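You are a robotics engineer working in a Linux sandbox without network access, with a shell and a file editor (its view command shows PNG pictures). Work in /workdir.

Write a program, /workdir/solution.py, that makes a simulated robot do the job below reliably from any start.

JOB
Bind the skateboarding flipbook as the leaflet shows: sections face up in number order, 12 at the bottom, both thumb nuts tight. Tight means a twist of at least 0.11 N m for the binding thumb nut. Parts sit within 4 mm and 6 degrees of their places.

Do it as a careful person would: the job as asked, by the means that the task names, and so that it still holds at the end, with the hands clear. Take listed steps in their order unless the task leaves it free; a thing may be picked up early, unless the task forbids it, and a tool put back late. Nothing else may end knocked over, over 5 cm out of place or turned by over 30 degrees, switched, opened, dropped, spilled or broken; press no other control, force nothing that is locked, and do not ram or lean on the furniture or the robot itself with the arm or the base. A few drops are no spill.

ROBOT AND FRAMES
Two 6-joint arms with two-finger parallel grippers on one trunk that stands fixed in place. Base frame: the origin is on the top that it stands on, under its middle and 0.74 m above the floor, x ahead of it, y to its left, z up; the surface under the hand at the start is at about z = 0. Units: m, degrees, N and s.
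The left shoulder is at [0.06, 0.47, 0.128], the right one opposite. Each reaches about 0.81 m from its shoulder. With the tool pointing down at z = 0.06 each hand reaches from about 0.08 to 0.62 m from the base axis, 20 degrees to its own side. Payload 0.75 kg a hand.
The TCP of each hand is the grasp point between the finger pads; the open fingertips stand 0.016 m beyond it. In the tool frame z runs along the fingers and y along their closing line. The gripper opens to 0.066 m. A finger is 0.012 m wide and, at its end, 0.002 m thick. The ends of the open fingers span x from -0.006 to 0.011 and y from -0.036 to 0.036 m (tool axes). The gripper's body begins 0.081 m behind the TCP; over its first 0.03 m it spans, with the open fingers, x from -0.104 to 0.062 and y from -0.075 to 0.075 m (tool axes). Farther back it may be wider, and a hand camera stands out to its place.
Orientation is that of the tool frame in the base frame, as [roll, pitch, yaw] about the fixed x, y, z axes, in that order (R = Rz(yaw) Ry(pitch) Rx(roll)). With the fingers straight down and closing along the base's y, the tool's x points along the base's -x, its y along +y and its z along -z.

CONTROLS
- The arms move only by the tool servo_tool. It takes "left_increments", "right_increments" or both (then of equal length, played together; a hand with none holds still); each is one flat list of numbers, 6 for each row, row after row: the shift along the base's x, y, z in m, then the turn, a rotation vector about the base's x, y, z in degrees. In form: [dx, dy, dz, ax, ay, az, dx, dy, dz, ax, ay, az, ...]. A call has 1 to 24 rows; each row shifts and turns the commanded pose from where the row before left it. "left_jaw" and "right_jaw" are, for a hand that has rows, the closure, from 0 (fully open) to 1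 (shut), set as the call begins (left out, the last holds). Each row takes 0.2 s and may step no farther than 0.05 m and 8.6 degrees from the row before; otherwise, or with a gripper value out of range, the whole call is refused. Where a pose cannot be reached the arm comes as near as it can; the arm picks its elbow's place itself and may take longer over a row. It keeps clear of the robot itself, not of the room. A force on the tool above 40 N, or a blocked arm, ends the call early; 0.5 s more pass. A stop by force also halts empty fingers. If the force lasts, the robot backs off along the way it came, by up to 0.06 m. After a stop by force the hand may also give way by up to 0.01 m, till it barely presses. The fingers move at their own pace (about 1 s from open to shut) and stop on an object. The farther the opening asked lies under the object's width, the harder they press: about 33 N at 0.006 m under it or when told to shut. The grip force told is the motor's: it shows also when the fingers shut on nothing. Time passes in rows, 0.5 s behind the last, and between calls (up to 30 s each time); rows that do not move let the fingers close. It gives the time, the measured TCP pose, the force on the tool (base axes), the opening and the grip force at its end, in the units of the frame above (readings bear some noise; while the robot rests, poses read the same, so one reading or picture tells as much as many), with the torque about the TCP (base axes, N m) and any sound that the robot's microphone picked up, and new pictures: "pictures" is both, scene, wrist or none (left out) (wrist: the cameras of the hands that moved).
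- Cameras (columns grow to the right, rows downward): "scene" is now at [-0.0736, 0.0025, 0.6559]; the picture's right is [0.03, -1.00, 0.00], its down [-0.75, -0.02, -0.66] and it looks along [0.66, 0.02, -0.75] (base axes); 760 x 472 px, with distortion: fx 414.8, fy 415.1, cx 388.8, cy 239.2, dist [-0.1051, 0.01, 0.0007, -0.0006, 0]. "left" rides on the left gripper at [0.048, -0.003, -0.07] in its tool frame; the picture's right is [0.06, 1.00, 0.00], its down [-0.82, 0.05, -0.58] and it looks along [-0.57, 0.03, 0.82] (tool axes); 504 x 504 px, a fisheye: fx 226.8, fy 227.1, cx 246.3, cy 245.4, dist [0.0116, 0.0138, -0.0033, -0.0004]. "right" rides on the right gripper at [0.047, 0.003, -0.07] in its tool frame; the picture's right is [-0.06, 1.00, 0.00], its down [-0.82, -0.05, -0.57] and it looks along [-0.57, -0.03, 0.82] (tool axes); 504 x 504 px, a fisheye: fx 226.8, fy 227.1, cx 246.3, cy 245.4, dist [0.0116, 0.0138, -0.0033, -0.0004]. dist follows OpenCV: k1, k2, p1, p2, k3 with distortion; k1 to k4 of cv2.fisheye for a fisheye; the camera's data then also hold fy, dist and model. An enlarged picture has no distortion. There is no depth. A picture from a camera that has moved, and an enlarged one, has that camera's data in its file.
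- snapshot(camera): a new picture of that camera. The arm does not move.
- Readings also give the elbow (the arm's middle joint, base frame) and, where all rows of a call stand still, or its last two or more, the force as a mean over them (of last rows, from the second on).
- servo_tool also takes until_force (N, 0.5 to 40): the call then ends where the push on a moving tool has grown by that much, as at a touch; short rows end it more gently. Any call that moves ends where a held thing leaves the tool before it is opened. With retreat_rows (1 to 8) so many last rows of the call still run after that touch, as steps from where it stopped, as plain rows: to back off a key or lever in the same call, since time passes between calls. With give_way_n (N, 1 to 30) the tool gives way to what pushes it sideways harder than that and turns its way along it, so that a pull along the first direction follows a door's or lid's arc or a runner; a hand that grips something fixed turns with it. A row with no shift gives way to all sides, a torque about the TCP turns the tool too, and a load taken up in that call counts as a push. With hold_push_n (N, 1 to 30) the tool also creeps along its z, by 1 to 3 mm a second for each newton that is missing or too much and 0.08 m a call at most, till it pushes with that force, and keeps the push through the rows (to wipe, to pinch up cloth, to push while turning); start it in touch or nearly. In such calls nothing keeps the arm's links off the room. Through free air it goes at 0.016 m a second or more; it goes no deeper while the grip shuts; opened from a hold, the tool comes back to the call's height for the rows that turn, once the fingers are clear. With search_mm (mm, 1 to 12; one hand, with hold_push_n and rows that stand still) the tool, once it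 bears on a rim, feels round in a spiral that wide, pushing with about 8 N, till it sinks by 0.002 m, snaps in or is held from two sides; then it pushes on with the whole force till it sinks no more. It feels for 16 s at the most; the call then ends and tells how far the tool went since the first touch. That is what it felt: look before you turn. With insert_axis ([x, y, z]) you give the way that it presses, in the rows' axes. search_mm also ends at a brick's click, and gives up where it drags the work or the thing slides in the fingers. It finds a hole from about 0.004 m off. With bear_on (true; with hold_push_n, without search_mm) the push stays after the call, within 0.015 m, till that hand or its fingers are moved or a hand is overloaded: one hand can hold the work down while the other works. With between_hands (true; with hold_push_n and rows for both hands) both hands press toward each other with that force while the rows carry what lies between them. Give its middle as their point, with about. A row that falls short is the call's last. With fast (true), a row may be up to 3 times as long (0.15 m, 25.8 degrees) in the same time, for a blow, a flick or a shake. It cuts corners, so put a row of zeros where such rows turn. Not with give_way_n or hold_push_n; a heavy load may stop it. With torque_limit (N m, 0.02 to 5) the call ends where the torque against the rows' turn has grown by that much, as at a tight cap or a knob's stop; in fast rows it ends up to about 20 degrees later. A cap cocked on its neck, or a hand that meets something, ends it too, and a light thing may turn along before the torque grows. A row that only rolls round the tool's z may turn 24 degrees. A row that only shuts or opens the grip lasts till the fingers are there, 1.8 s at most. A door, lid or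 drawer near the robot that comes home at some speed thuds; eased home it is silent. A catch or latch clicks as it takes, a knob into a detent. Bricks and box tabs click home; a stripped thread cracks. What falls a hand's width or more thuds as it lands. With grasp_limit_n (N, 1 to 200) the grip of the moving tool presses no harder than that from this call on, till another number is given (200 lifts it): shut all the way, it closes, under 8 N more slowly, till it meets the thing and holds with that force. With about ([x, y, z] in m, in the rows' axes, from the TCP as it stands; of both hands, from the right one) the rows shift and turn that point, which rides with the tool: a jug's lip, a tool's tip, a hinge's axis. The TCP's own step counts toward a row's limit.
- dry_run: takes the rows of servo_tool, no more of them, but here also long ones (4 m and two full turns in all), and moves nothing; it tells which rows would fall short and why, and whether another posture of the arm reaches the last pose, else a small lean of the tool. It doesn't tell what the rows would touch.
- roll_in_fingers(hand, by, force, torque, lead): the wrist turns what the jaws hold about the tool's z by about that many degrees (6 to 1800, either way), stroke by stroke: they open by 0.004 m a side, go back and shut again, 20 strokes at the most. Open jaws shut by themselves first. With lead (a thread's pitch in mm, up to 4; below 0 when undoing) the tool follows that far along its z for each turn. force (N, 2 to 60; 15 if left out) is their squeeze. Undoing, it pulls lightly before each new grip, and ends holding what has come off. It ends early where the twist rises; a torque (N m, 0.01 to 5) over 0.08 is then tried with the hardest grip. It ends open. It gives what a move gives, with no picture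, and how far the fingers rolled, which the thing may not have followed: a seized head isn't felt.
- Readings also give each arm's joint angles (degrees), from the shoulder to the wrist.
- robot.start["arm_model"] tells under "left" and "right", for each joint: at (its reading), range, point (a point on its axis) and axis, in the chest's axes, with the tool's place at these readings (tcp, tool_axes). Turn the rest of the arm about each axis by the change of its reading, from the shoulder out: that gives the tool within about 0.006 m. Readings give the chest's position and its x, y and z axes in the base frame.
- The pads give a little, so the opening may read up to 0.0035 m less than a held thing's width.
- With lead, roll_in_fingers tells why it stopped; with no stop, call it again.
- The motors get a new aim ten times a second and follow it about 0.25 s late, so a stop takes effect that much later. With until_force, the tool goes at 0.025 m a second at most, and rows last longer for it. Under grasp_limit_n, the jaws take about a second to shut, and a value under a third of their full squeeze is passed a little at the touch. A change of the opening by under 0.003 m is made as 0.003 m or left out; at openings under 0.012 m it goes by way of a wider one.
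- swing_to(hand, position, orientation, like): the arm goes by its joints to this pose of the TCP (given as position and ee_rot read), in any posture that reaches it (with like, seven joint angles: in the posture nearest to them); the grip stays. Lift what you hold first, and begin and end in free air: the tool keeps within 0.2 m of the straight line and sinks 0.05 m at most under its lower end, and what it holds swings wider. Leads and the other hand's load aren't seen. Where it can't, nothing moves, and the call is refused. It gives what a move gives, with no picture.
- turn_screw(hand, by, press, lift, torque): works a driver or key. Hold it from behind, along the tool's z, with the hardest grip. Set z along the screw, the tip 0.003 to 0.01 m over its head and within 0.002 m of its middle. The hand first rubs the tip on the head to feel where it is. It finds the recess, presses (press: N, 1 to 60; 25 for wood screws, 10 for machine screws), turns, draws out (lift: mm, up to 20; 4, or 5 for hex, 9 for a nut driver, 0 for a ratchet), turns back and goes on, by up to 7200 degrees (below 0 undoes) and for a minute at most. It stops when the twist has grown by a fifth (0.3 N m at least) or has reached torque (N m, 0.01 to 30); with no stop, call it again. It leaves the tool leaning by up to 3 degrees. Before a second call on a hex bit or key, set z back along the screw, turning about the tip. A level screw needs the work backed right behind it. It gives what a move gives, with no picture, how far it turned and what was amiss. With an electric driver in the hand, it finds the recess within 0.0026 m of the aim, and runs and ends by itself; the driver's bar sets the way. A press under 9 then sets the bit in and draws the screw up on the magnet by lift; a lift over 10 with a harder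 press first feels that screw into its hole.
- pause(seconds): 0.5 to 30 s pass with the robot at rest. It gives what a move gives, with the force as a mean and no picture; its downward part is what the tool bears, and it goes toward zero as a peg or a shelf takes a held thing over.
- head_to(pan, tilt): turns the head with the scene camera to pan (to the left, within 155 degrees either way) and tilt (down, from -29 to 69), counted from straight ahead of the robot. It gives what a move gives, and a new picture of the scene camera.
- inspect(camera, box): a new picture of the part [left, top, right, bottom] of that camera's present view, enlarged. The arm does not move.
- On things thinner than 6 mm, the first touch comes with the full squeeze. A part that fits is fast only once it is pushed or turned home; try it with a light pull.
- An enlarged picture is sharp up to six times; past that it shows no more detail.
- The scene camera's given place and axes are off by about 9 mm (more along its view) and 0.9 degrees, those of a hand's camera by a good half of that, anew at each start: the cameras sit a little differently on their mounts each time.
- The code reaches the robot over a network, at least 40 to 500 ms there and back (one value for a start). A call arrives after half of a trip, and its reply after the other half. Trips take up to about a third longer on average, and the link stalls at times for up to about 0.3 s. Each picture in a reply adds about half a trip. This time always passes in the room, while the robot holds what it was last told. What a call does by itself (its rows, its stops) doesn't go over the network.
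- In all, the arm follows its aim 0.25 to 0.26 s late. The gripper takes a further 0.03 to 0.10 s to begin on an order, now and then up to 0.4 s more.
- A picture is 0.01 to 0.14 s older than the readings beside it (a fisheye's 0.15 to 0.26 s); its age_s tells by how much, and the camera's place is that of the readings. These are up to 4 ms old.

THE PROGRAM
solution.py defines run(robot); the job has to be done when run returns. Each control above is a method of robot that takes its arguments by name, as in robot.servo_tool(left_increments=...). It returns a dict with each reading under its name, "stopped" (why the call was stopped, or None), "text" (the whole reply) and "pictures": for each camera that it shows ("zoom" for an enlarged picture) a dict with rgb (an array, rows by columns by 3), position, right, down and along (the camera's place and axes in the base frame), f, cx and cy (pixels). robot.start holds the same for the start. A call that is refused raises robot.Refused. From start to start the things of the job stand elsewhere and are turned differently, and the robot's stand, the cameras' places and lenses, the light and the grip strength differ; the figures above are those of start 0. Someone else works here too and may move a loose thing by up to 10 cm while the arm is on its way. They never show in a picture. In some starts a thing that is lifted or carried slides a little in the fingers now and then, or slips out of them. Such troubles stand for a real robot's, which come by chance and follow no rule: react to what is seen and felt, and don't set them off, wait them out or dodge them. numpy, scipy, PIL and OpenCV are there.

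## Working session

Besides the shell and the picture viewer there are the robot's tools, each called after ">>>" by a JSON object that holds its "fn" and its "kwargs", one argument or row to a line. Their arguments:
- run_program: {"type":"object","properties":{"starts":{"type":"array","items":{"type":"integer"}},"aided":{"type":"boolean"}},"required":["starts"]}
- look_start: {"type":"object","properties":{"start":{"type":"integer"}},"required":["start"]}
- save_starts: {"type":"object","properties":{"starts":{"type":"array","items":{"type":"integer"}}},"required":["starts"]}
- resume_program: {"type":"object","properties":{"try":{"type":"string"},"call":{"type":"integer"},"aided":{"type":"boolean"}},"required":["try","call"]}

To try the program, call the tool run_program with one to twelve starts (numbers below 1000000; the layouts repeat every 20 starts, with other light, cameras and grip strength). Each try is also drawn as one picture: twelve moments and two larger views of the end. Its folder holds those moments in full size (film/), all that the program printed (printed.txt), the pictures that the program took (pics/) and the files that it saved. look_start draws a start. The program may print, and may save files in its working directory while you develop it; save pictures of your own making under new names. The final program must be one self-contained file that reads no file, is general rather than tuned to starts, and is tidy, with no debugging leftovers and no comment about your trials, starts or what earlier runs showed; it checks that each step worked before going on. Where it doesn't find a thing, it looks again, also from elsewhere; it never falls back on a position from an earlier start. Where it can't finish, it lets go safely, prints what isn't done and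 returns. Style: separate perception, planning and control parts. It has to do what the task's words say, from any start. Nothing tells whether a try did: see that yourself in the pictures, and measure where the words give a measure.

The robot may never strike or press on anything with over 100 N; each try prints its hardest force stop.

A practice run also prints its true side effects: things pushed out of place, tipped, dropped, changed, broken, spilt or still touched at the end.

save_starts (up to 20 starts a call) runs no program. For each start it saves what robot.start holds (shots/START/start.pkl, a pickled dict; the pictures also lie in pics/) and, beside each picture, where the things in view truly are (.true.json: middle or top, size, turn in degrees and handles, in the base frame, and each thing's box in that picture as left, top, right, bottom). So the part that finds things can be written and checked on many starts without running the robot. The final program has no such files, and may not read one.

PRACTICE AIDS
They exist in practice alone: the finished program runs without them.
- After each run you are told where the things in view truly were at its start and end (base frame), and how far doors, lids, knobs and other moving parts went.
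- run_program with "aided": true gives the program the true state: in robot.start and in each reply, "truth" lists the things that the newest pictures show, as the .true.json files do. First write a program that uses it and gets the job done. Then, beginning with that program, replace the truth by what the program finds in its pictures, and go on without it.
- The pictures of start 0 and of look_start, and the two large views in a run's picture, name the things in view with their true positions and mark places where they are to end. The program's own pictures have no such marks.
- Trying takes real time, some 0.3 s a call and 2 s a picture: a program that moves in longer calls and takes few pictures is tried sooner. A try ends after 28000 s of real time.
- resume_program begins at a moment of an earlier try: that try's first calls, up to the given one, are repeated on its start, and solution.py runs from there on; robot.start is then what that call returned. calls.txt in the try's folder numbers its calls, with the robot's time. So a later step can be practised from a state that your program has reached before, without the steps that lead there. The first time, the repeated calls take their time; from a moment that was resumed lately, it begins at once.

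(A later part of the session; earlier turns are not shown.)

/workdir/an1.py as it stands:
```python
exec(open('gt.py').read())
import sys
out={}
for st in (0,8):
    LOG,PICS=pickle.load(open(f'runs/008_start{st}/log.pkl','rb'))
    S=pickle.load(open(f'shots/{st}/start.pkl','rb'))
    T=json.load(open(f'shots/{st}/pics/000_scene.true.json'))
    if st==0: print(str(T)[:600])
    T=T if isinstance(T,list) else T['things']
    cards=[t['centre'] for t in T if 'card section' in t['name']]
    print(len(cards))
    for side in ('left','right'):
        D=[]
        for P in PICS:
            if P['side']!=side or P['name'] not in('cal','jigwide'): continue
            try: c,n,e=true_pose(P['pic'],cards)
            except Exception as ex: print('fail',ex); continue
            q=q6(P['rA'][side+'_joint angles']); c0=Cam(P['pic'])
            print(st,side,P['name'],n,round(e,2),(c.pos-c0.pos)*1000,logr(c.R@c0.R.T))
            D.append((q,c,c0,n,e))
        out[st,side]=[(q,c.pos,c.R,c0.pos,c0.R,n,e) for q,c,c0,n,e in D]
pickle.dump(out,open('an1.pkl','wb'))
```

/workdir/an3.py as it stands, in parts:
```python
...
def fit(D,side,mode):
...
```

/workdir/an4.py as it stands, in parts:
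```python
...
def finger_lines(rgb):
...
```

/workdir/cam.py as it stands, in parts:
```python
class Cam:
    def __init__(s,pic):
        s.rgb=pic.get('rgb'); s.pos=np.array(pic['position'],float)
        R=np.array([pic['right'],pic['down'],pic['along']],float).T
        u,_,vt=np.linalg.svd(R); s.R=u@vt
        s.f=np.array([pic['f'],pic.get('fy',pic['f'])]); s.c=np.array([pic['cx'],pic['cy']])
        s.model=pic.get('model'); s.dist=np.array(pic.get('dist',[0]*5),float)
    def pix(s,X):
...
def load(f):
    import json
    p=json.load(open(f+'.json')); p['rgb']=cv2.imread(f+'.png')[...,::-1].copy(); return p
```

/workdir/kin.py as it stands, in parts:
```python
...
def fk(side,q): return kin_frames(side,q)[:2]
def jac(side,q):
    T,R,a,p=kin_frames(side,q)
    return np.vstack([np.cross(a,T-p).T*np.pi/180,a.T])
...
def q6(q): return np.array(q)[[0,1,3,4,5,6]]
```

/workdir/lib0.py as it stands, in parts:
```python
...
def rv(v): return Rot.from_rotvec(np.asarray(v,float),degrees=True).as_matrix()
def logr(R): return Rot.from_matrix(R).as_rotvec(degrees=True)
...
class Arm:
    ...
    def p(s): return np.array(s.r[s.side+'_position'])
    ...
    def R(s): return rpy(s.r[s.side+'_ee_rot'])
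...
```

```bash
cd /workdir && sed -i "s/s.model=pic.get('model');/s.model=pic.get('model'); s.c=s.c-(0.5 if s.model else 0);/" cam.py && python3 an1.py >/dev/null && cat > an8.py <<'E'
exec(open('an4.py').read().split("if __name__=='__main__':\n  for st")[0])
st=0
LOG,PICS=pickle.load(open(f'runs/008_start{st}/log.pkl','rb'))
O=[];M0=[]
for side in ('left','right'):
    x,E=fit(out[st,side],side,['base','flex'])
    D=out[st,side]; m=np.median([np.r_[(p0-fk(side,q)[0])@fk(side,q)[1]*1000,logr(fk(side,q)[1].T@R0)] for q,p,R,p0,R0,n,e in D],0)
    mp=(m[:3]+x[6:9]); mR=rv(x[9:12])@rv(m[3:]); M0.append((mp,mR)); print(mp,x[9:12])
    for P in PICS:
        if P['name']=='jaw' and P['side']==side and P['rA'][side+'_grip_width']>0.03:
            O.append((len(M0)-1,P['rA'][side+'_grip_width']*1000,np.array(finger_lines(P['pic']['rgb'])),Cam(P['pic'])))
def res(y):
    o=[]
    for i,w,L,c in O:
        mp=M0[i][0]+y[10+6*i:13+6*i]; mR=rv(y[13+6*i:16+6*i])@M0[i][1]
        for k,sg in enumerate((-1,1)):
            pr=lambda X:c.pix((np.array([X[0],sg*(w/2+X[1]),X[2]])-mp)@mR)
            A,B=y[:3],y[3:6]
            o+=list(pr(A)-L[k,0])+list(pr(B)-L[k,1])
            for P0,d,U in ((A,[y[6],1,y[7]],L[k,2]),(B,[y[8],y[9],-1],L[k,3])):
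                a,b=pr(P0),pr(P0+np.array(d)*8); t=(b-a)/np.linalg.norm(b-a); o.append((U-a)@[t[1],-t[0]])
    return np.r_[np.array(o)/.2,y[10:13]/.5,y[13:16]/.4,y[16:19]/.5,y[19:22]/.4]
r=least_squares(res,np.r_[8,0,14,-2,0,14,.3,-1.5,-.3,0,np.zeros(12)]); print(r.x[:10],r.x[10:],np.std(r.fun)); print(np.sqrt(np.diag(np.linalg.inv(r.jac.T@r.jac)))[:10])
for st in range(20):
    S=pickle.load(open(f'shots/{st}/start.pkl','rb'))
    print(st,S['chest position'],S['chest axes'][0],[((fk(s,q6(S[s+'_joint angles']))[0]-S[s+'_position'])*1000).round(1) for s in('left','right')],S['head pan, tilt'])
print(S.keys())
E
python3 an8.py
```

```text
[ 45.388   -7.6172 -80.1147] [0.1841 0.047  0.0592]
[ 44.8805   2.1866 -68.795 ] [-0.2089 -0.2924 -0.0243]
[ 8.6546  0.0885 14.6394 -1.4333 -0.2038 13.853   0.34   -1.9303 -0.3681  0.1038] [-0.2429 -0.7765 -0.416  -0.2603  0.0659 -0.3438  0.2429  0.0283  0.416   0.0034 -0.099   0.3082] 0.8522982289307647
[0.5675 0.0528 0.432  0.5683 0.0553 0.4591 0.0329 0.0961 0.0105 0.0041]
0 [0.0001, 0.0, 0.1282] [1.0, 0.0004, 0.0] [array([ 0.1,  0.2, -0.1]), array([-0.3,  0.2, -0.5])] [1.7, 48.9]
1 [-0.0, 0.0001, 0.128] [1.0, 0.0004, 0.0] [array([ 0.4, -0.1, -0.5]), array([ 0. , -0.2, -0.5])] [-4.2, 60.4]
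2 [-0.0, -0.0001, 0.128] [1.0, 0.0004, 0.0] [array([-0.1, -0.2, -0.3]), array([-0.4, -0. ,  0. ])] [-4.7, 46.6]
3 [-0.0001, -0.0, 0.1279] [1.0, 0.0004, 0.0] [array([-0.3, -0.3, -0.3]), array([ 0.1, -0.1, -0.4])] [-3.5, 57.3]
4 [-0.0, -0.0001, 0.128] [1.0, 0.0004, 0.0] [array([ 0.3, -0.2, -0.5]), array([ 0.2, -0.5,  0.1])] [-5.9, 51.6]
5 [0.0001, -0.0001, 0.1281] [1.0, 0.0004, 0.0] [array([-0.2, -0.2, -0.5]), array([-0.5,  0.2, -0.6])] [-6.9, 45.1]
6 [0.0001, -0.0001, 0.1278] [1.0, 0.0004, 0.0] [array([-0.4,  0. , -0.2]), array([-0.1, -0.5, -0.3])] [-7.7, 55.2]
7 [0.0, 0.0002, 0.128] [1.0, 0.0004, 0.0] [array([-0. ,  0. , -0.4]), array([ 0.2, -0. , -0.6])] [-3.8, 63.4]
8 [0.0001, 0.0, 0.128] [1.0, 0.0, 0.0] [array([-0.1, -0.1, -0.1]), array([ 0.4, -0.4, -0.5])] [-6.1, 56.8]
9 [0.0001, -0.0002, 0.128] [1.0, 0.0004, 0.0] [array([ 0.2, -0. , -0.2]), array([ 0.3, -0.4, -0.6])] [-7.5, 59.0]
10 [0.0, -0.0002, 0.1278] [1.0, 0.0, 0.0] [array([ 0. ,  0. , -0.5]), array([-0.3,  0.3, -0.8])] [-8.1, 49.4]
11 [0.0001, 0.0002, 0.1281] [1.0, 0.0004, 0.0] [array([-0.3, -0.1, -0.2]), array([ 0.2, -0.1, -0.3])] [0.2, 49.5]
12 [0.0001, 0.0001, 0.128] [1.0, 0.0004, 0.0] [array([ 0.1, -0.2, -0.6]), array([-0.2, -0.2, -0.4])] [-2.6, 56.5]
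13 [-0.0001, 0.0001, 0.1279] [1.0, 0.0, 0.0] [array([-0.1, -0.3, -0. ]), array([-0. , -0.1, -0.6])] [-10.8, 58.0]
14 [-0.0001, 0.0001, 0.1279] [1.0, 0.0, 0.0] [array([-0.2,  0.5, -0.4]), array([ 0.3, -0. , -0.3])] [9.9, 65.7]
15 [-0.0, -0.0, 0.128] [1.0, 0.0, 0.0] [array([0.2, 0.3, 0.2]), array([ 0.1,  0.2, -0.6])] [-9.5, 60.7]
16 [-0.0, -0.0001, 0.1282] [1.0, 0.0004, 0.0] [array([ 0.1,  0. , -0.3]), array([ 0.1, -0.4, -0.5])] [-1.5, 52.3]
17 [0.0001, 0.0, 0.1281] [1.0, 0.0, 0.0] [array([-0.1, -0.3, -0.1]), array([-0.3, -0.2, -0.2])] [5.2, 47.8]
18 [0.0, 0.0, 0.1278] [1.0, 0.0, 0.0] [array([ 0.2,  0. , -0.1]), array([-0. ,  0.1,  0.1])] [-20.9, 46.3]
19 [0.0002, 0.0001, 0.1279] [1.0, 0.0004, 0.0] [array([-0.3, -0.4, -0.2]), array([-0.3, -0.2,  0. ])] [-11.0, 55.1]
dict_keys(['stopped', 'text', 'clock', 'left_position', 'left_ee_rot', 'left_contact_force', 'left_ft_torque', 'left_grip_width', 'left_gripper_force', 'left_joint angles', 'left_elbow', 'right_position', 'right_ee_rot', 'right_contact_force', 'right_ft_torque', 'right_grip_width', 'right_gripper_force', 'right_joint angles', 'right_elbow', 'chest position', 'chest axes', 'head pan, tilt', 'pictures', 'arm_model'])
```

```bash
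mkdir -p /workdir/src && cd /workdir/src && cat > a_geometry.py <<'E'
import cv2
import numpy as np
from scipy.ndimage import map_coordinates
from scipy.optimize import least_squares, linear_sum_assignment
from scipy.spatial.transform import Rotation

MM = 0.001
X, Y, Z = np.eye(3)


# ---------------------------------------------------------------- geometry

def turn(vector):
    """Rotation matrix of a rotation vector in degrees."""
    return cv2.Rodrigues(np.radians(np.asarray(vector, float)))[0]


def turn_vector(matrix):
    return Rotation.from_matrix(matrix).as_rotvec(degrees=True)


def unit(v):
    return v / (np.linalg.norm(v, axis=-1, keepdims=True) + 1e-12)


class Pose:
    """A rigid frame: origin p and axes R (columns)."""

    def __init__(self, p=(0, 0, 0), R=np.eye(3)):
        self.p, self.R = np.array(p, float), np.array(R, float)

    def __matmul__(self, other):
        return Pose(self.p + self.R @ other.p, self.R @ other.R)

    def inverse(self):
        return Pose(-self.p @ self.R, self.R.T)

    def outer(self, points):
        return np.asarray(points) @ self.R.T + self.p

    def inner(self, points):
        return (np.asarray(points) - self.p) @ self.R

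    def moved(self, shift, vector=(0, 0, 0)):
        """Shifted, and turned about its own origin, along the outer axes."""
        return Pose(self.p + shift, turn(vector) @ self.R)

    def to(self, other):
        """The shift and the rotation vector that lead to the other pose."""
        return np.r_[other.p - self.p, turn_vector(other.R @ self.R.T)]

    @property
    def yaw(self):
        return np.degrees(np.arctan2(self.R[1, 0], self.R[0, 0]))


def level(p, yaw=0.0):
    return Pose(p, turn(Z * yaw))


class Camera:
    """A picture with its lens model and its pose (x right, y down, z along)."""

    def __init__(self, picture, pose=None):
        self.rgb = np.asarray(picture["rgb"], np.float32)
        u, _, vt = np.linalg.svd(np.array([picture[k] for k in ("right", "down", "along")], float).T)
        self.given = Pose(picture["position"], u @ vt)
        self.pose = pose or self.given
        self.model = picture.get("model")
        self.dist = np.array(picture.get("dist", np.zeros(5)), float)
        self.f = np.array([picture["f"], picture.get("fy", picture["f"])], float)
        self.c = np.array([picture["cx"], picture["cy"]], float) - (0.5 if self.model else 0.0)

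    def project(self, points, pose=None):
        local = (pose or self.pose).inner(points)
        if self.model == "fisheye":
            radius = np.hypot(local[..., 0], local[..., 1]) + 1e-12
            angle = np.arctan2(radius, local[..., 2])
            bent = angle * np.polyval(np.r_[self.dist[::-1], 1], angle ** 2)
            flat = local[..., :2] * (bent / radius)[..., None]
        else:
            flat = local[..., :2] / np.maximum(local[..., 2:], 1e-6)
            if self.model:
                k1, k2, p1, p2, k3 = self.dist
                x, y = flat[..., 0], flat[..., 1]
                r2 = np.minimum(x * x + y * y, 2.0)
                gain = 1 + r2 * (k1 + r2 * (k2 + r2 * k3))
                flat = np.stack([x * gain + 2 * p1 * x * y + p2 * (r2 + 2 * x * x),
                                 y * gain + p1 * (r2 + 2 * y * y) + 2 * p2 * x * y], -1)
        return flat * self.f + self.c

    def rays(self, pixels):
        pixels = np.asarray(pixels, float)
        matrix = np.array([[self.f[0], 0, self.c[0]], [0, self.f[1], self.c[1]], [0, 0, 1]])
        undistort = cv2.fisheye.undistortPoints if self.model == "fisheye" else cv2.undistortPoints
        flat = undistort(pixels.reshape(-1, 1, 2), matrix, self.dist).reshape(pixels.shape)
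        return unit(np.concatenate([flat, np.ones_like(flat[..., :1])], -1)) @ self.pose.R.T

    def on_plane(self, pixels, z):
        rays = self.rays(pixels)
        return self.pose.p + rays * ((z - self.pose.p[2]) / rays[..., 2])[..., None]

    def sees(self, pixels, margin=3):
        size = np.array(self.rgb.shape[1::-1])
        inside = ((pixels > margin) & (pixels < size - 1 - margin)).all(-1)
        if self.model == "fisheye":
            inside &= np.linalg.norm(pixels - self.c, axis=-1) < 1.06 * self.f[0]
        return inside

    def colours(self, pixels):
        flat = np.asarray(pixels, float).reshape(-1, 2).T[::-1]
        channels = [map_coordinates(self.rgb[..., k], flat, order=1) for k in range(3)]
        return np.stack(channels, -1).reshape(np.shape(pixels)[:-1] + (3,))

    def flatten(self, pose, xs, ys):
        """The plane z = 0 of a pose as a picture: rows follow xs, columns follow ys."""
        grid = np.stack(np.broadcast_arrays(xs[:, None], ys[None], 0.0), -1)
        pixels = self.project(pose.outer(grid))
        seen = self.sees(pixels, 0)
        pixels = pixels.astype(np.float32)
        return cv2.remap(self.rgb, pixels[..., 0], pixels[..., 1], cv2.INTER_LINEAR) * seen[..., None], seen


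E
cat > b_kinematics.py <<'E'
# ---------------------------------------------------------------- kinematics

JOINT_LOW = np.array([-175, -104, 2, -175, -105, -175.0])
JOINT_HIGH = np.array([175, 70, 178, 175, 126, 175.0])
UPPER_ARM, FOREARM, HAND = np.array([0.05955, 0, 0.3]), 0.3, 0.2
LONGEST_REACH = 0.598


def about(axis, degrees):
    c, s = np.cos(np.radians(degrees)), np.sin(np.radians(degrees))
    if axis == "y":
        return np.array([[c, 0, s], [0, 1, 0], [-s, 0, c]])
    return np.array([[c, -s, 0], [s, c, 0], [0, 0, 1]])


class Chain:
    """The joints of one arm. With errors of zero it gives the robot's own readings."""

    def __init__(self, side, errors=np.zeros(11)):
        self.side, self.errors = side, np.array(errors, float)
        self.sign = 1 if side == "right" else -1
        self.offsets = self.errors[:6]
        self.shoulder = np.array([0.06, -0.47 * self.sign, 0.128]) + self.errors[6:9] * MM
        self.stand = turn([*self.errors[9:11], 0])

    def frames(self, q):
        q, s = q + self.offsets, self.sign
        swung = self.stand @ about("z", s * q[0])
        upper = swung @ about("y", q[1])
        fore = upper @ about("y", q[2])
        rolled = fore @ about("z", s * q[3])
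        bent = rolled @ about("y", q[4])
        elbow = self.shoulder + upper @ UPPER_ARM
        wrist = elbow + fore[:, 2] * FOREARM
        tool = Pose(wrist + bent[:, 2] * HAND, bent @ about("z", s * q[5]))
        axes = np.array([s * swung[:, 2], swung[:, 1], upper[:, 1], s * fore[:, 2], rolled[:, 1], s * bent[:, 2]])
        return tool, axes, np.array([self.shoulder, self.shoulder, elbow, wrist, wrist, wrist])

    def tool(self, q):
        return self.frames(q)[0]

    def jacobian(self, q):
        tool, axes, points = self.frames(q)
        return np.vstack([np.radians(np.cross(axes, tool.p - points).T), axes.T])

    def reach(self, pose):
        return np.linalg.norm(pose.p - pose.R[:, 2] * HAND - self.shoulder)

    def joints(self, pose):
        """The elbow-up joint angles for a tool pose; out of reach, the arm points at it."""
        s = self.sign
        wrist = self.stand.T @ (pose.p - pose.R[:, 2] * HAND - self.shoulder)
        span, upper = min(np.linalg.norm(wrist), LONGEST_REACH + 4 * MM), np.linalg.norm(UPPER_ARM)
        crook = np.degrees(np.arctan2(UPPER_ARM[0], UPPER_ARM[2]))
        swing = np.degrees(np.arctan2(wrist[1], wrist[0]))
        at_shoulder, at_elbow = np.degrees(np.arccos(np.clip(
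            [(upper ** 2 + span ** 2 - FOREARM ** 2) / (2 * upper * span),
             (span ** 2 - upper ** 2 - FOREARM ** 2) / (2 * upper * FOREARM)], -1, 1)))
        lift = np.degrees(np.arctan2(np.hypot(*wrist[:2]), wrist[2])) - at_shoulder - crook
        bend = at_elbow + crook
        rest = (self.stand @ about("z", swing) @ about("y", lift + bend)).T @ pose.R
        roll, pitch, spin = Rotation.from_matrix(rest).as_euler("ZYZ", degrees=True)
        return np.array([s * swing, lift, bend, s * roll, pitch, s * spin]) - self.offsets

    def margin(self, pose):
        """Degrees left to the nearest joint limit; below zero the pose is out of reach."""
        q = self.joints(pose)
        return min((q - JOINT_LOW).min(), (JOINT_HIGH - q).min(), (LONGEST_REACH - self.reach(pose)) / MM)


E
cd .. && cat > t1.py <<'E'
exec(open('src/a_geometry.py').read()+open('src/b_kinematics.py').read())
np.set_printoptions(precision=3,suppress=True,linewidth=170)
import pickle
S=pickle.load(open('shots/0/start.pkl','rb'))
for s in('left','right'):
    P=Pose(S[s+'_position'],Rotation.from_euler('xyz',S[s+'_ee_rot'],degrees=True).as_matrix()); print(Chain(s).joints(P),S[s+'_joint angles'])
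    c=Chain(s,np.random.randn(11)); print(P.to(c.tool(c.joints(P))))
def toolR(side,lean,yaw=0):
    s=(1 if side=='right' else -1)
    return turn([0,0,yaw])@turn([s*lean,0,0])@np.array([[0,s,0],[s,0,0],[0,0,-1.]]).T
for side,x,y in (('left',.175,.347),('left',.175,.16),('left',.275,.397),('left',.495,.112),('left',.31,-.058),('left',.495,.092),('right',.175,-.263),('right',.275,-.363),('right',.495,-.078),('right',.31,.092),('right',.31,-.008),('right',.495,-.008)):
    for lean in (0,20):
      for z in (0.025,0.11):
        c=Chain(side);P=Pose([x,y,z],toolR(side,lean)); q=c.joints(P); print(side,x,y,z,lean,q.round(0),round(c.margin(P)),(np.linalg.solve(c.jacobian(q),[0,0,-.01,0,0,0]))[[1,2,4]])
E
python3 t1.py; cat e4.py
```

```text
[40.228  5.865 82.217  0.018 92.558 40.227] [40.2, 5.9, 0.0, 82.2, 0.0, 92.6, 40.1]
[ 0. -0. -0. -0.  0.  0.]
[ 51.863  18.201  57.4    -0.239 104.854  51.702] [51.9, 18.2, 0.0, 57.5, -0.2, 104.8, 51.7]
[ 0.  0. -0. -0.  0.  0.]
left 0.175 0.347 0.025 0 [ 47. -21. 154.  -0.  47. 137.] 24 [ 2.103  0.997 -3.1  ]
left 0.175 0.347 0.11 0 [ 47. -33. 143.  -0.  70. 137.] 35 [ 0.852  1.522 -2.374]
left 0.175 0.347 0.025 20 [ 25. -28. 162.  28.  41.  95.] 16 [ 2.654  1.086 -3.296]
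left 0.175 0.347 0.11 20 [ 25. -42. 150.  20.  65. 108.] 28 [ 0.873  1.617 -2.34 ]
left 0.175 0.16 0.025 0 [ 70.   8. 122.  -0.  50. 160.] 15 [ 1.281  0.647 -1.929]
left 0.175 0.16 0.11 0 [ 70.  -1. 114.  -0.  67. 160.] 15 [ 0.761  1.166 -1.927]
left 0.175 0.16 0.025 20 [ 65.  -0. 136.  19.  27. 139.] 36 [ 1.637  0.646 -2.162]
left 0.175 0.16 0.11 20 [ 65. -11. 128.  12.  45. 148.] 27 [ 0.952  1.19  -2.096]
left 0.275 0.397 0.025 0 [ 19.  -9. 143.  -0.  46. 109.] 35 [ 1.751  0.814 -2.565]
left 0.275 0.397 0.11 0 [ 19. -20. 134.  -0.  66. 109.] 44 [ 0.89   1.349 -2.239]
left 0.275 0.397 0.025 20 [  1.  -9. 146.  28.  46.  71.] 32 [ 1.954  0.752 -2.379]
left 0.275 0.397 0.11 20 [  1. -22. 137.  22.  65.  82.] 41 [ 1.014  1.315 -2.158]
left 0.495 0.112 0.025 0 [ 39.  50.  50.  -0.  80. 129.] 20 [ 0.508  0.969 -1.478]
left 0.495 0.112 0.11 0 [ 39.  49.  36.  -0.  96. 129.] 6 [-0.435  2.739 -2.304]
left 0.495 0.112 0.025 20 [ 34.  41.  69.  19.  60. 115.] 29 [ 0.76   0.624 -1.307]
left 0.495 0.112 0.11 20 [ 34.  36.  61.  17.  72. 120.] 34 [ 0.305  1.389 -1.617]
left 0.31 -0.058 0.025 0 [ 65.  57.  36.  -0.  87. 155.] 6 [ 0.228  1.467 -1.696]
left 0.31 -0.058 0.11 0 [ 65.  55.  24.  -0. 101. 155.] -14 [-1.565  4.996 -3.431]
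left 0.31 -0.058 0.025 20 [ 61.  41.  69.  12.  53. 146.] 29 [ 0.758  0.626 -1.354]
left 0.31 -0.058 0.11 20 [ 61.  36.  61.  10.  66. 149.] 26 [ 0.302  1.394 -1.668]
left 0.495 0.092 0.025 0 [ 41.  54.  42.  -0.  84. 131.] 14 [ 0.378  1.19  -1.568]
left 0.495 0.092 0.11 0 [ 41.  55.  24.  -0. 101. 131.] -6 [-1.597  5.059 -3.462]
left 0.495 0.092 0.025 20 [ 35.  43.  65.  19.  61. 118.] 27 [ 0.721  0.658 -1.308]
left 0.495 0.092 0.11 20 [ 35.  39.  56.  17.  74. 122.] 31 [ 0.229  1.508 -1.662]
right 0.175 -0.263 0.025 0 [ 61.  -7. 141.   0.  46. 151.] 24 [ 1.698  0.791 -2.489]
right 0.175 -0.263 0.11 0 [ 61. -18. 132.   0.  66. 151.] 24 [ 0.885  1.325 -2.21 ]
right 0.175 -0.263 0.025 20 [ 50. -16. 153.  26.  30. 119.] 25 [ 2.213  0.855 -2.755]
right 0.175 -0.263 0.11 20 [ 50. -29. 143.  16.  52. 132.] 35 [ 1.013  1.423 -2.339]
right 0.275 -0.363 0.025 0 [ 26.  -7. 141.   0.  46. 116.] 37 [ 1.68   0.784 -2.464]
right 0.275 -0.363 0.11 0 [ 26. -18. 132.   0.  66. 116.] 46 [ 0.883  1.317 -2.2  ]
right 0.275 -0.363 0.025 20 [ 10.  -8. 146.  30.  43.  78.] 32 [ 1.931  0.744 -2.325]
right 0.275 -0.363 0.11 20 [ 10. -21. 137.  22.  62.  90.] 41 [ 1.011  1.306 -2.143]
right 0.495 -0.078 0.025 0 [ 42.  58.  34.   0.  88. 132.] 4 [ 0.189  1.542 -1.731]
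right 0.495 -0.078 0.11 0 [ 42.  55.  24.   0. 101. 132.] -15 [-1.56   4.986 -3.426]
right 0.495 -0.078 0.025 20 [ 37.  45.  61.  18.  63. 120.] 25 [ 0.69   0.691 -1.313]
right 0.495 -0.078 0.11 20 [ 37.  41.  52.  16.  75. 124.] 29 [ 0.156  1.63  -1.713]
right 0.31 0.092 0.025 0 [ 66.  63.  24.   0.  92. 156.] -25 [-0.355  2.617 -2.261]
right 0.31 0.092 0.11 0 [ 66.  56.  24.   0. 100. 156.] -43 [-1.447  4.766 -3.319]
right 0.31 0.092 0.025 20 [ 63.  48.  56.  10.  58. 149.] 22 [ 0.641  0.75  -1.368]
right 0.31 0.092 0.11 20 [ 63.  45.  46.   9.  72. 152.] 19 [ 0.016  1.88  -1.871]
right 0.31 -0.008 0.025 0 [ 62.  40.  68.   0.  72. 152.] 23 [ 0.695  0.728 -1.423]
right 0.31 -0.008 0.11 0 [ 62.  36.  58.   0.  85. 152.] 23 [ 0.204  1.558 -1.762]
right 0.31 -0.008 0.025 20 [ 58.  30.  88.  15.  45. 139.] 36 [ 0.922  0.544 -1.416]
right 0.31 -0.008 0.11 20 [ 58.  24.  81.  12.  58. 143.] 32 [ 0.528  1.129 -1.618]
right 0.495 -0.008 0.025 0 [ 47.  64.  24.   0.  92. 137.] -44 [-0.316  2.538 -2.222]
right 0.495 -0.008 0.11 0 [ 47.  56.  24.   0.  99. 137.] -62 [-1.378  4.631 -3.253]
right 0.495 -0.008 0.025 20 [ 42.  59.  35.  15.  73. 129.] 5 [ 0.308  1.311 -1.561]
right 0.495 -0.008 0.11 20 [ 42.  56.  24.  15.  86. 133.] -13 [-1.4    4.674 -3.166]
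def run(robot):
    arms={s:Arm(robot,s) for s in ('left','right')}
    for a in arms.values(): a.cR=rpy([180,0,180])
    sg={'left':1,'right':-1}
    rng=np.random.default_rng(1)
    both(robot,arms,{s:lin(A,[0.3,0.25*sg[s],0.2],toolR(s,20)) for s,A in arms.items()},'go')
    both(robot,arms,{s:lin(A,[0.47,0.17*sg[s],0.12],toolR(s,20)) for s,A in arms.items()},'go')
    q0={s:ik(s,A.cp,A.cR,q6(A.q)) for s,A in arms.items()}
    pats={'A':(np.array([1,3.5,2,1.5,-2.5,1.5]),(1,1,1,0,0,0)),
          'B':(np.array([1,3.5,2,1.5,-2.5,1.5]),(1,1,1,.5,.2,.05,0,0)),
          'C':(np.array([1.5,4,3,2.5,-4,2.5]),(.5,1,1,1,.66,.33,0,0,0)),
          'D':(np.array([0,4,3,0,-7,0]),(.5,1,1,1,.66,.33,0,0,0))}
    for name,(amp,us) in pats.items():
        for i in range(10):
            d=rng.normal(size=6)*0.25
            both(robot,arms,{s:jrows(A,[q0[s]+d-amp*u for u in us]) for s,A in arms.items()},name)
    for step,n in ((0.001,4),(0.002,2),(0.004,1)):
        amp,us=pats['C']
        both(robot,arms,{s:jrows(A,[q0[s]-amp*u for u in us]) for s,A in arms.items()},'top')
        for i in range(8):
            both(robot,arms,{s:[[0,0,-step,0,0,0]]*n for s,A in arms.items()},'down%g'%step)
        both(robot,arms,{s:lin(A,*fk(s,q0[s])) for s,A in arms.items()},'go')
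    dump()
```

```bash
cd /workdir/src && cat > c_control.py <<'E'
# ---------------------------------------------------------------- control

FRICTION = np.array([0.15, 1.0, 0.5, 0.2, 0.35, 0.2])  # degrees by which a joint trails its aim
RUN_UP = np.array([1.0, 3.5, 2.0, 1.5, -2.5, 1.5])  # joint travel of an approach from above
RUN_UP_PROFILE = (0.6, 1, 1, 0.5, 0.2, 0.05)
FULL_OPENING = 66 * MM


class Hand:
    """One arm with its gripper and camera. Poses are true ones, by the calibrated chain."""

    def __init__(self, robot, side):
        self.robot, self.side = robot, side
        self.nominal, self.chain = Chain(side), Chain(side)
        self.take(robot.start)
        self.aim = self.q.copy()
        self.sags = [(self.q, np.zeros(6))]
        self.told_mount = self.mount = None

    def take(self, reply):
        self.reply = reply
        angles = reply[self.side + "_ee_rot"]
        self.reading = Pose(reply[self.side + "_position"], Rotation.from_euler("xyz", angles, degrees=True).as_matrix())
        self.q = self.nominal.joints(self.reading)
        self.opening = reply[self.side + "_grip_width"]
        return reply

    @property
    def pose(self):
        return self.chain.tool(self.q)

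    def play(self, aims, opening=None, **options):
        """Runs through joint aims, one row each. Returns why it was stopped, if it was."""
        rows, last = [], self.nominal.tool(self.aim)
        for aim in aims:
            pose = self.nominal.tool(aim)
            step = last.to(pose)
            parts = int(max(np.linalg.norm(step[:3]) / 0.048, np.linalg.norm(step[3:]) / 8.4)) + 1
            rows += [step / parts] * parts
            last = pose
        if opening is not None:
            options[self.side + "_jaw"] = float(np.clip(1 - opening / FULL_OPENING, 0, 1))
        for first in range(0, len(rows), 24):
            options[self.side + "_increments"] = np.ravel(rows[first:first + 24]).tolist()
            if self.take(self.robot.servo_tool(**options))["stopped"]:
                self.aim = self.q + self.sag(self.q)
                return self.reply["stopped"]
        self.aim = np.array(aims[-1])
        return None

    def hold(self, rows=1, opening=None, **options):
        return self.play([self.aim] * rows, opening, **options)

    def sag(self, q):
        """How far the aim has to lead a joint against gravity, from the nearest known posture."""
        return min(reversed(self.sags), key=lambda known: np.abs(known[0] - q)[:3].sum())[1]

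    def line(self, start, end, step):
        """Joint aims along the straight tool path between two joint aims."""
        first = self.chain.tool(start)
        way = first.to(self.chain.tool(end))
        count = int(max(np.linalg.norm(way[:3]) / step, np.linalg.norm(way[3:]) / (180 * step))) + 1
        return [self.chain.joints(first.moved(*np.split(way * k / count, 2))) for k in range(1, count)] + [end]

    def travel(self, *poses, step=0.04, rest=1, **options):
        """Moves through free air along straight lines, good to a few millimetres."""
        aims, q = [self.aim], self.q
        for pose in poses:
            goal = self.chain.joints(pose)
            aims += self.line(aims[-1], goal + self.sag(goal) + FRICTION * np.clip((goal - q) / 0.5, -1, 1), step)
            q = goal
        return self.play(aims[1:] + aims[-1:] * rest, **options)

    def approach(self, pose, beyond=None, **options):
        """Backs off upward and comes to the pose, and on to a second, each joint from its usual side."""
        goal = self.chain.joints(pose)
        lead = self.sag(goal) + FRICTION * np.sign(RUN_UP)
        aims = [goal + lead - RUN_UP * share for share in RUN_UP_PROFILE] + [goal + lead]
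        if beyond is not None:
            aims += self.line(aims[-1], self.chain.joints(beyond) + lead, 4 * MM)
        return self.play(aims + aims[-1:], **options)

    def settle(self, pose, within=0.6 * MM, tries=6):
        """Repeats the approach, learning the joints' lead, till the tool rests on the pose."""
        goal = self.chain.joints(pose)
        for attempt in range(tries):
            if self.approach(pose):
                return False
            error = self.pose.to(pose)
            self.sags.append((goal, self.sag(goal) + (goal - self.q) * (1.0 if attempt < 2 else 0.6)))
            log("  settle", attempt, error[:3] / MM, error[3:])
            if np.linalg.norm(error[:2]) < within and abs(error[2]) < 2 * within and abs(error[5]) < 0.5:
                return True
        return False

    def camera(self, picture):
        camera = Camera(picture)
        camera.q = self.nominal.joints(camera.given @ self.told_mount.inverse())
        camera.tool = self.chain.tool(camera.q)
        camera.pose = camera.tool @ self.mount
        camera.opening = self.opening
        return camera

    def look(self):
        if self.told_mount is None:
            self.hold(2, pictures="wrist")
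            picture = self.reply["pictures"][self.side]
            self.told_mount = self.mount = self.reading.inverse() @ Camera(picture).given
            return self.camera(picture)
        return self.camera(self.robot.snapshot(camera=self.side)["pictures"][self.side])

    def look_closely(self, box):
        reply = self.robot.inspect(camera=self.side, box=[float(v) for v in box])
        return self.camera(reply["pictures"]["zoom"])


E
cat > d_edges.py <<'E'
# ---------------------------------------------------------------- perception: outlines

FINGER_TIP = np.array([[8.6, 0.1, 14.6], [-1.5, -0.2, 13.9]]) * MM  # its corners, y from the pad's plane
FINGER_BACK, FINGER_FRONT = np.array([0.34, 1, -1.93]), np.array([-0.368, 0.104, -1])
HOLE_PITCH, HOLE_RADIUS, PART_WIDTH = 36 * MM, 3.1 * MM, 56 * MM
HOLES = np.array([-X, X]) * HOLE_PITCH / 2


class Shape:
    """A flat part. Its frame lies on its top face between the holes, y toward the spine."""

    def __init__(self, length, thickness, spine, tint):
        self.length, self.thickness, self.spine = length * MM, thickness * MM, spine * MM
        self.tint = np.array(tint, float)  # the colour channel mix in which it outshines the mat
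        self.middle = Y * (self.spine - self.length / 2)

    def outline(self, eye, step=3 * MM):
        """Points, tangents and outward normals of the silhouette seen from a point of its frame."""
        edges = []
        for normal in (X, -X, Y, -Y):
            half, extent = (PART_WIDTH / 2, self.length / 2)[::1 if normal[0] else -1]
            centre, tangent = self.middle + normal * half, np.cross(Z, normal)
            if (eye - centre) @ normal > 0:
                centre = centre - Z * self.thickness
            for along in np.linspace(2 * MM - extent, extent - 2 * MM, int(2 * extent / step) + 2):
                edges.append([centre + tangent * along, tangent, normal])
        return np.array(edges)


SECTION = Shape(104, 3, 10, (1, 0, 0))
COVER = Shape(104, 2, 10, (1.3, -1.3, 0))
BAR = Shape(18, 4, 9, (0, -1, 0))


def finger_corners(opening, sign):
    flip = np.array([1, sign, 1])
    near, far = (FINGER_TIP + Y * opening / 2) * flip
    return near, far, FINGER_BACK * flip, FINGER_FRONT * flip


def finger_outline(opening):
    edges = []
    for sign in (-1, 1):
        near, far, back, front = finger_corners(opening, sign)
        for start, way, length, normal in ((near, back, 22, Z), (near, far - near, 9, -sign * Y), (far, front, 22, -sign * Y)):
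            first = 4 if way is back else 1
            edges += [[start + unit(way) * s * MM, unit(way), normal] for s in np.linspace(first, length, 14)]
    return np.array(edges)


def hidden_by_gripper(camera, points, margin=0.015):
    """Which points a hand's camera sees behind its fingers or the gripper's body."""
    if not hasattr(camera, "tool"):
        return np.zeros(np.shape(points)[:-1], bool)
    eye = camera.tool.inner(camera.pose.p)
    rays = unit(camera.tool.inner(points) - eye)
    hidden = rays[..., 2] < 0.3
    for sign in (-1, 1):
        near, far, back, front = finger_corners(camera.opening, sign)
        inside = near + (unit(back) + unit(front)) * 10 * MM - eye
        planes = unit(np.cross([near - eye, near - eye, far - eye], [back, far - near, front]))
        planes *= np.sign(planes @ inside)[:, None]
        hidden |= (rays @ planes.T > -margin).all(-1)
    return hidden


def find_steps(camera, pixels, normals, tint, reach):
    """Where, along each outward normal, the tinted picture falls most steeply, and by how much."""
    along = np.arange(-reach - 1, reach + 1.01, 0.25)
    profiles = camera.colours(pixels[:, None] + normals[:, None] * along[None, :, None])
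    falls = profiles[:, :-8] - profiles[:, 8:]
    falls = np.linalg.norm(falls, axis=-1) / 1.5 if tint is None else falls @ tint
    along = along[4:-4]
    best = falls.argmax(1)
    height = falls.max(1)
    weight = np.clip(falls - 0.5 * height[:, None], 0, None) * (np.abs(along - along[best][:, None]) < 2)
    return (weight * along).sum(1) / (weight.sum(1) + 1e-9), height


def fit_outline(camera, pose, edges, tint, spread, reaches, least=15, masked=True):
    """Moves a pose, within a prior spread (mm, degrees), till its edges lie on the picture's.

    Returns the pose and the share of the visible edge points that agree with it."""
    start, spread, x = pose, np.array(spread, float), np.zeros(6)
    agreed = 0.0
    for reach in reaches:
        points = pose.outer(edges[:, 0])
        pixels = camera.project(points)
        tangents = unit(camera.project(pose.outer(edges[:, 0] + edges[:, 1] * 0.2 * MM)) - pixels)
        normals = tangents[:, ::-1] * [1, -1]
        outward = camera.project(pose.outer(edges[:, 0] + edges[:, 2] * 0.2 * MM)) - pixels
        normals *= np.sign((normals * outward).sum(1))[:, None]
        seen = camera.sees(pixels, reach + 2)
        if masked:
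            seen &= ~hidden_by_gripper(camera, points)
        offsets, heights = find_steps(camera, pixels, normals, tint, reach)
        use = seen & (heights > least)
        if use.sum() < 10:
            return pose, 0.0
        found = (pixels + normals * offsets[:, None])[use]
        scale = max(0.4, reach / 6)

        def moved(x):
            return start.moved(x[:3] * spread[:3] * MM, x[3:] * spread[3:])

        def misses(x):
            return ((camera.project(moved(x).outer(edges[use, 0])) - found) * normals[use]).sum(1)

        def cost(x):
            miss = misses(x) / scale
            return np.r_[np.sign(miss) * np.sqrt(np.log1p(miss ** 2)), x]

        x = least_squares(cost, x, diff_step=None, max_nfev=25, xtol=1e-4, ftol=1e-4).x
        pose = moved(x)
        agreed = (np.abs(misses(x)) < 1.0).sum() / seen.sum()
    return pose, agreed


def locate_camera(camera, sections):
    """The true pose of a hand's camera from the sections on the mat, or None."""
    pivot, edges = Pose(camera.pose.p), []
    for pose in sections:
        way = camera.pose.p - pose.outer(SECTION.middle)
        if way[2] > 0.5 * np.linalg.norm(way):
            own = SECTION.outline(pose.inner(camera.pose.p), 6 * MM)
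            edges.append(np.stack([pivot.inner(pose.outer(own[:, 0])), own[:, 1] @ pose.R.T, own[:, 2] @ pose.R.T], 1))
    if len(edges) < 3:
        return None
    fitted, agreed = fit_outline(camera, pivot, np.vstack(edges), SECTION.tint, [15] * 3 + [4] * 3, (24, 16, 10, 6, 3, 3), 35)
    log("  camera", len(edges), round(agreed, 2))
    return pivot @ fitted.inverse() @ camera.pose if agreed > 0.55 else None


def locate_fingers(camera):
    """The camera's mount in the tool frame from the silhouettes of the fingers, and how well they fit."""
    edges = finger_outline(camera.opening)
    shade = np.log(cv2.GaussianBlur(camera.rgb[..., 1], (0, 0), 1.5) + 10)
    shifts = np.stack(np.meshgrid(*[np.arange(-16, 16.1, 1.0) * MM] * 3), -1).reshape(-1, 1, 3)

    def shades(step):
        pixels = camera.project(camera.tool.outer(edges[::3, 0] + edges[::3, 2] * step + shifts))
        return map_coordinates(shade, np.moveaxis(pixels, -1, 0)[::-1], order=0, mode="nearest")

    contrast = np.minimum(shades(1.2 * MM) - shades(-1.2 * MM), 0.8).mean(1)
    guess = camera.tool @ Pose(shifts[contrast.argmax(), 0])
    fitted, agreed = fit_outline(camera, guess, edges, np.array([0, -1.0, 0]), [3] * 3 + [0.6] * 3, (8, 4, 3), 12, False)
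    return fitted.inverse() @ camera.pose, agreed


def fit_arm(hand, sightings, mount):
    """Joint offsets, stand and camera mount that explain the camera's true poses."""
    spread = np.array([3] * 6 + [15] * 3 + [0.7] * 2 + [0.4] * 3 + [0.3] * 3)

    def model(x):
        x = x * spread
        return Chain(hand.side, x[:11]), mount.moved(x[11:14] * MM, x[14:])

    def misses(x):
        chain, mounted = model(x)
        errors = [(chain.tool(q) @ mounted).to(pose) for q, pose in sightings]
        return np.r_[np.ravel(np.array(errors) / ([0.6 * MM] * 3 + [0.15] * 3)), x]

    result = least_squares(misses, np.zeros(len(spread)), loss="soft_l1", f_scale=2.0)
    log("  arm", result.x * spread, "rms", np.sqrt(np.mean(result.fun[:-len(spread)] ** 2)))
    return model(result.x)


E
cat > dev.py <<'E'
import pickle
np.set_printoptions(precision=2,suppress=True,linewidth=170)
KEEP=[]
def log(*a): print(*a)
def keep(name,cam,**k):
    import copy
    c=copy.copy(cam); c.rgb=c.rgb.astype(np.uint8)
    d={a:((b.p,b.R) if isinstance(b,Pose) else b) for a,b in c.__dict__.items()}
    KEEP.append((name,d,{a:((b.p,b.R) if isinstance(b,Pose) else b) for a,b in k.items()}))
def dump(): pickle.dump(KEEP,open('keep.pkl','wb'))
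def undump(f):
    out=[]
    for name,d,k in pickle.load(open(f,'rb')):
        fix=lambda d:{a:(Pose(*b) if isinstance(b,tuple) and len(b)==2 and np.shape(b[1])==(3,3) else b) for a,b in d.items()}
        c=Camera.__new__(Camera); c.__dict__=fix(d); c.rgb=c.rgb.astype(np.float32); out.append((name,c,fix(k)))
    return out
E
cd .. && cat > t2.py <<'E'
exec(''.join(open('src/'+f).read() for f in ('a_geometry.py','b_kinematics.py','c_control.py','d_edges.py','dev.py')))
import json,time
for st in (0,8):
    LOG,PICS=pickle.load(open(f'runs/008_start{st}/log.pkl','rb'))
    S=pickle.load(open(f'shots/{st}/start.pkl','rb'))
    T=json.load(open(f'shots/{st}/pics/000_scene.true.json'))['things']
    cards=[level([t['centre'][0],t['centre'][1]+0.042,0.02]) for t in T if 'card section' in t['name']]
    class R: start=S
    for side in ('left','right'):
        h=Hand(R,side); PP=[P for P in PICS if P['side']==side]
        h.take(PP[0]['rA']); h.told_mount=h.mount=h.reading.inverse()@Camera(PP[0]['pic']).given
        for P in PP:
            if P['name']=='jaw' and P['rA'][side+'_grip_width']>.05:
                h.take(P['rA']); t=time.time(); m,a=locate_fingers(h.camera(P['pic'])); print(st,side,m.p/MM,h.told_mount.to(m)[3:],a,time.time()-t)
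        for P in PP[:4]:
                h.take(P['rA']); t=time.time(); m2,a=locate_fingers(h.camera(P['pic'])); print('   wide',m2.p/MM,h.told_mount.to(m2)[3:],a,time.time()-t)
        h.mount=m; sg=[]
        log=lambda *a:None
        for P in PP:
            if P['name'] in('cal','jigwide'):
                h.take(P['rA']); c=h.camera(P['pic']); p=locate_camera(c,cards)
                if p is not None: sg.append((c.q,p))
        log=print
        print(len(sg)); fit_arm(h,sg,m)
E
python3 t2.py
```

```text
0 left [ 44.97  -8.41 -80.6 ] [-0.11  0.12 -0.28] 1.0 0.24344682693481445
0 left [ 45.04  -8.49 -80.55] [-0.15  0.06 -0.31] 1.0 0.1727442741394043
   wide [ 44.71  -8.08 -80.65] [ 0.05  0.33 -0.2 ] 0.9404761904761905 0.21304821968078613
   wide [ 44.6   -7.85 -80.8 ] [ 0.14  0.42 -0.1 ] 0.9285714285714286 0.20607399940490723
   wide [ 44.65  -8.06 -80.56] [ 0.05  0.39 -0.16] 0.9523809523809523 0.20221948623657227
   wide [ 44.72  -8.11 -80.62] [ 0.05  0.31 -0.18] 0.8928571428571429 0.19771766662597656
14
  arm [-0.58  0.34 -0.25  2.52 -2.21 -1.98 -7.93  3.27 -2.62  0.06 -0.49  0.36  0.64 -0.04  0.37 -0.02 -0.25] rms 0.8030614469045062
0 right [ 44.98   2.44 -68.44] [-0.09 -0.37  0.4 ] 1.0 0.23007750511169434
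0 right [ 45.04   2.37 -68.42] [-0.13 -0.42  0.4 ] 1.0 0.16474294662475586
   wide [ 44.56   2.43 -68.71] [-0.06 -0.01  0.38] 0.9166666666666666 0.2083888053894043
   wide [ 44.66   2.31 -68.55] [-0.13 -0.1   0.37] 0.9285714285714286 0.20121073722839355
   wide [ 44.66   2.74 -68.49] [ 0.06 -0.08  0.52] 0.9285714285714286 0.19723105430603027
   wide [ 44.87   2.27 -68.42] [-0.15 -0.27  0.36] 0.9761904761904762 0.19877195358276367
14
  arm [-1.06 -0.39  0.27  3.92  0.62 -1.11  3.81 -4.1  -1.93  0.07  0.04 -0.12 -0.07 -0.19 -0.17  0.12  0.02] rms 0.8482346897176364
8 left [ 51.16  -2.34 -77.03] [-0.4  -0.22  0.05] 0.9879518072289156 0.18193435668945312
8 left [ 51.29  -2.37 -77.15] [-0.41 -0.27  0.03] 0.9761904761904762 0.16167306900024414
   wide [ 50.77  -2.04 -77.14] [-0.26  0.07  0.16] 1.0 0.20629143714904785
   wide [ 50.9   -2.08 -76.97] [-0.3  -0.06  0.17] 1.0 0.20090150833129883
   wide [ 50.99  -2.08 -76.8 ] [-0.27 -0.11  0.14] 1.0 0.2042372226715088
   wide [ 51.    -1.89 -76.88] [-0.18 -0.13  0.2 ] 0.9642857142857143 0.20545387268066406
14
  arm [ 0.07  0.15 -0.07  0.03 -2.78 -0.31 -8.79  0.83 -1.93  0.03 -0.21  0.51  0.44  0.19  0.41  0.2  -0.21] rms 0.9085732713648221
8 right [ 44.3    3.52 -64.81] [ 0.27 -0.11  0.22] 0.96 0.21660828590393066
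8 right [ 44.48   3.67 -64.88] [ 0.33 -0.23  0.3 ] 0.9878048780487805 0.16258573532104492
   wide [ 43.89   3.32 -64.86] [0.23 0.24 0.17] 1.0 0.21230149269104004
   wide [ 44.18   3.43 -64.54] [ 0.25 -0.05  0.23] 0.9880952380952381 0.20185351371765137
   wide [ 43.88   3.33 -64.71] [0.23 0.25 0.18] 1.0 0.2004833221435547
   wide [ 44.08   2.89 -64.65] [-0.01  0.1   0.03] 0.9523809523809523 0.195173978805542
14
  arm [ 1.25 -0.43 -0.27 -3.59  0.09  0.05 -0.39  1.62 -2.59 -0.39  0.36 -0.13  0.38  0.05 -0.31  0.24 -0.16] rms 0.7514504552226929
```

```bash
cd /workdir && python3 - <<'E'
s=open('src/d_edges.py').read()
s=s.replace("""        return Chain(hand.side, x[:11]), mount.moved(x[11:14] * MM, x[14:])""","""        return Chain(hand.side, x[:11]), tips.moved(x[11:14] * MM, x[14:]) @ tips.inverse() @ mount""")
s=s.replace("""[0.4] * 3 + [0.3] * 3)
""","""[0.3] * 3 + [0.5] * 3)
    tips = Pose(FINGER_TIP.mean(0))
""")
open('src/d_edges.py','w').write(s)
E
cat > src/xcommon.py <<'E'
def attitude(hand, lean, yaw=0.0):
    s = hand.nominal.sign
    return turn(Z * yaw) @ turn(X * s * lean) @ np.array([[0, s, 0], [s, 0, 0], [0, 0, -1.0]])
def truth_cards(robot):
    return {t['name']:level([t['centre'][0],t['centre'][1]+0.042,0.02]) for t in robot.start['truth'] if 'card section' in t['name']}
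def calibrate(h,cards,centre):
    s=-h.nominal.sign; S=[]; M=[]
    for dx,dy,z,lean,yaw in ((0,.25,.14,20,0),(.09,.19,.11,25,0),(-.09,.2,.1,0,0),(-.09,.25,.13,10,-60),(-.07,.1,.13,20,0),(-.07,.1,.13,0,0),(0,.3,.09,20,0)):
        h.travel(Pose([centre[0]+dx,centre[1]+s*dy,z],attitude(h,lean,yaw*s)),rest=2)
        c=h.look(); m,a=locate_fingers(c); p=locate_camera(c,cards)
        if a>.8: M.append(h.told_mount.to(m))
        if p is not None: S.append((c.q,p))
    m=np.median(M,0); h.chain,h.mount=fit_arm(h,S,h.told_mount.moved(m[:3],m[3:]))
def grip_pose(h,part,lean,depth,along=0):
    R=part.R@attitude(h,lean); tips=FINGER_TIP*[1,0,1]@R.T
    # lowest corner is depth under the part's top; pad middle on the hole line
    p=part.outer([0,along,0])-tips.mean(0); p[2]=part.p[2]-depth-tips[:,2].min()
    return Pose(p,R)
BOX=[126,125,366,365]
E
cat > src/x1.py <<'E'
def run(robot):
    H={s:Hand(robot,s) for s in ('left','right')}
    for s,h in H.items(): h.travel(Pose([.28,-.36*h.nominal.sign,.22],attitude(h,10)))
    T=truth_cards(robot); h=H['right']
    calibrate(h,list(T.values()),[.385,-.05])
    posts=level([.310,-.008,.066])
    for name,force,depth in (('twelve',8,9),('eleven',200,9),('one',15,7)):
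        part=T['card section '+name]
        g=grip_pose(h,part,20,depth*MM)
        h.travel(g.moved(Z*.09)); h.travel(g.moved(Z*.03),rest=2)
        c=h.look(); keep('hover',c)
        p,a=fit_outline(c,part,SECTION.outline(part.inner(c.pose.p)),SECTION.tint,[5,5,3,.1,.1,3],(12,6,3,3),30)
        print('card',part.to(p)*[1e3,1e3,1e3,1,1,1],a); part=level(p.p,p.yaw)
        g=grip_pose(h,part,20,depth*MM)
        h.settle(g.moved(Z*.018),1*MM)
        print(h.approach(g.moved(Z*.018),g),'down',h.pose.to(g)*[1e3,1e3,1e3,1,1,1],h.reply['right_contact_force'])
        keep('down',h.look_closely(BOX))
        h.hold(6,opening=0,grasp_limit_n=force); print('grip',h.opening,h.reply['right_gripper_force'],h.reply['text'][-300:])
        keep('grip',h.look_closely(BOX)); inhand=h.pose.inverse()@part
        h.travel(g.moved(Z*.10),rest=2); print(h.opening)
        c=h.look(); keep('lift',c); keep('liftz',h.look_closely(BOX))
        def measure(c,inhand):
            w=c.tool@inhand
            p,a=fit_outline(c,w,SECTION.outline(w.inner(c.pose.p)),None,[3,3,3,3,3,3],(8,4,3,3),10)
            print('inhand',w.to(p)*[1e3,1e3,1e3,1,1,1],a); return c.tool.inverse()@p
        inhand=measure(c,inhand)
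        over=posts@inhand.inverse()
        h.travel(over.moved([0,-.03,.05])); h.travel(over.moved([0,-.022,.012]),rest=2)
        c=h.look(); keep('beside',c); keep('besidez',h.look_closely(BOX)); inhand=measure(c,inhand)
        over=posts@inhand.inverse()
        h.settle(over.moved(Z*.007))
        keep('over',h.look_closely([171,140,321,290]),inhand=inhand)
        print(h.approach(over.moved(Z*.007),over.moved(-Z*.004)),h.pose.to(over)*[1e3,1e3,1e3,1,1,1],h.reply['right_contact_force'])
        keep('on',h.look_closely([171,140,321,290])); measure(h.look(),inhand)
        low=over.moved(-Z*.036); h.play(h.line(h.aim,h.aim+h.chain.joints(low)-h.chain.joints(over.moved(-Z*.004)),6*MM)); print(h.reply['stopped'],h.pose.to(low)*[1e3,1e3,1e3,1,1,1],h.reply['right_contact_force'])
        c=h.look(); keep('low',c); measure(c,inhand)
        h.hold(3,opening=.066); h.travel(over.moved(Z*.05),rest=2); keep('done',h.look_closely(BOX))
    dump()
E
cat > mk.sh <<'E'
#!/bin/bash
cd /workdir/src && cat "$@" > ../solution.py
E
chmod +x mk.sh; ./mk.sh a_geometry.py b_kinematics.py c_control.py d_edges.py dev.py xcommon.py x1.py
```

```text
(no output)
```

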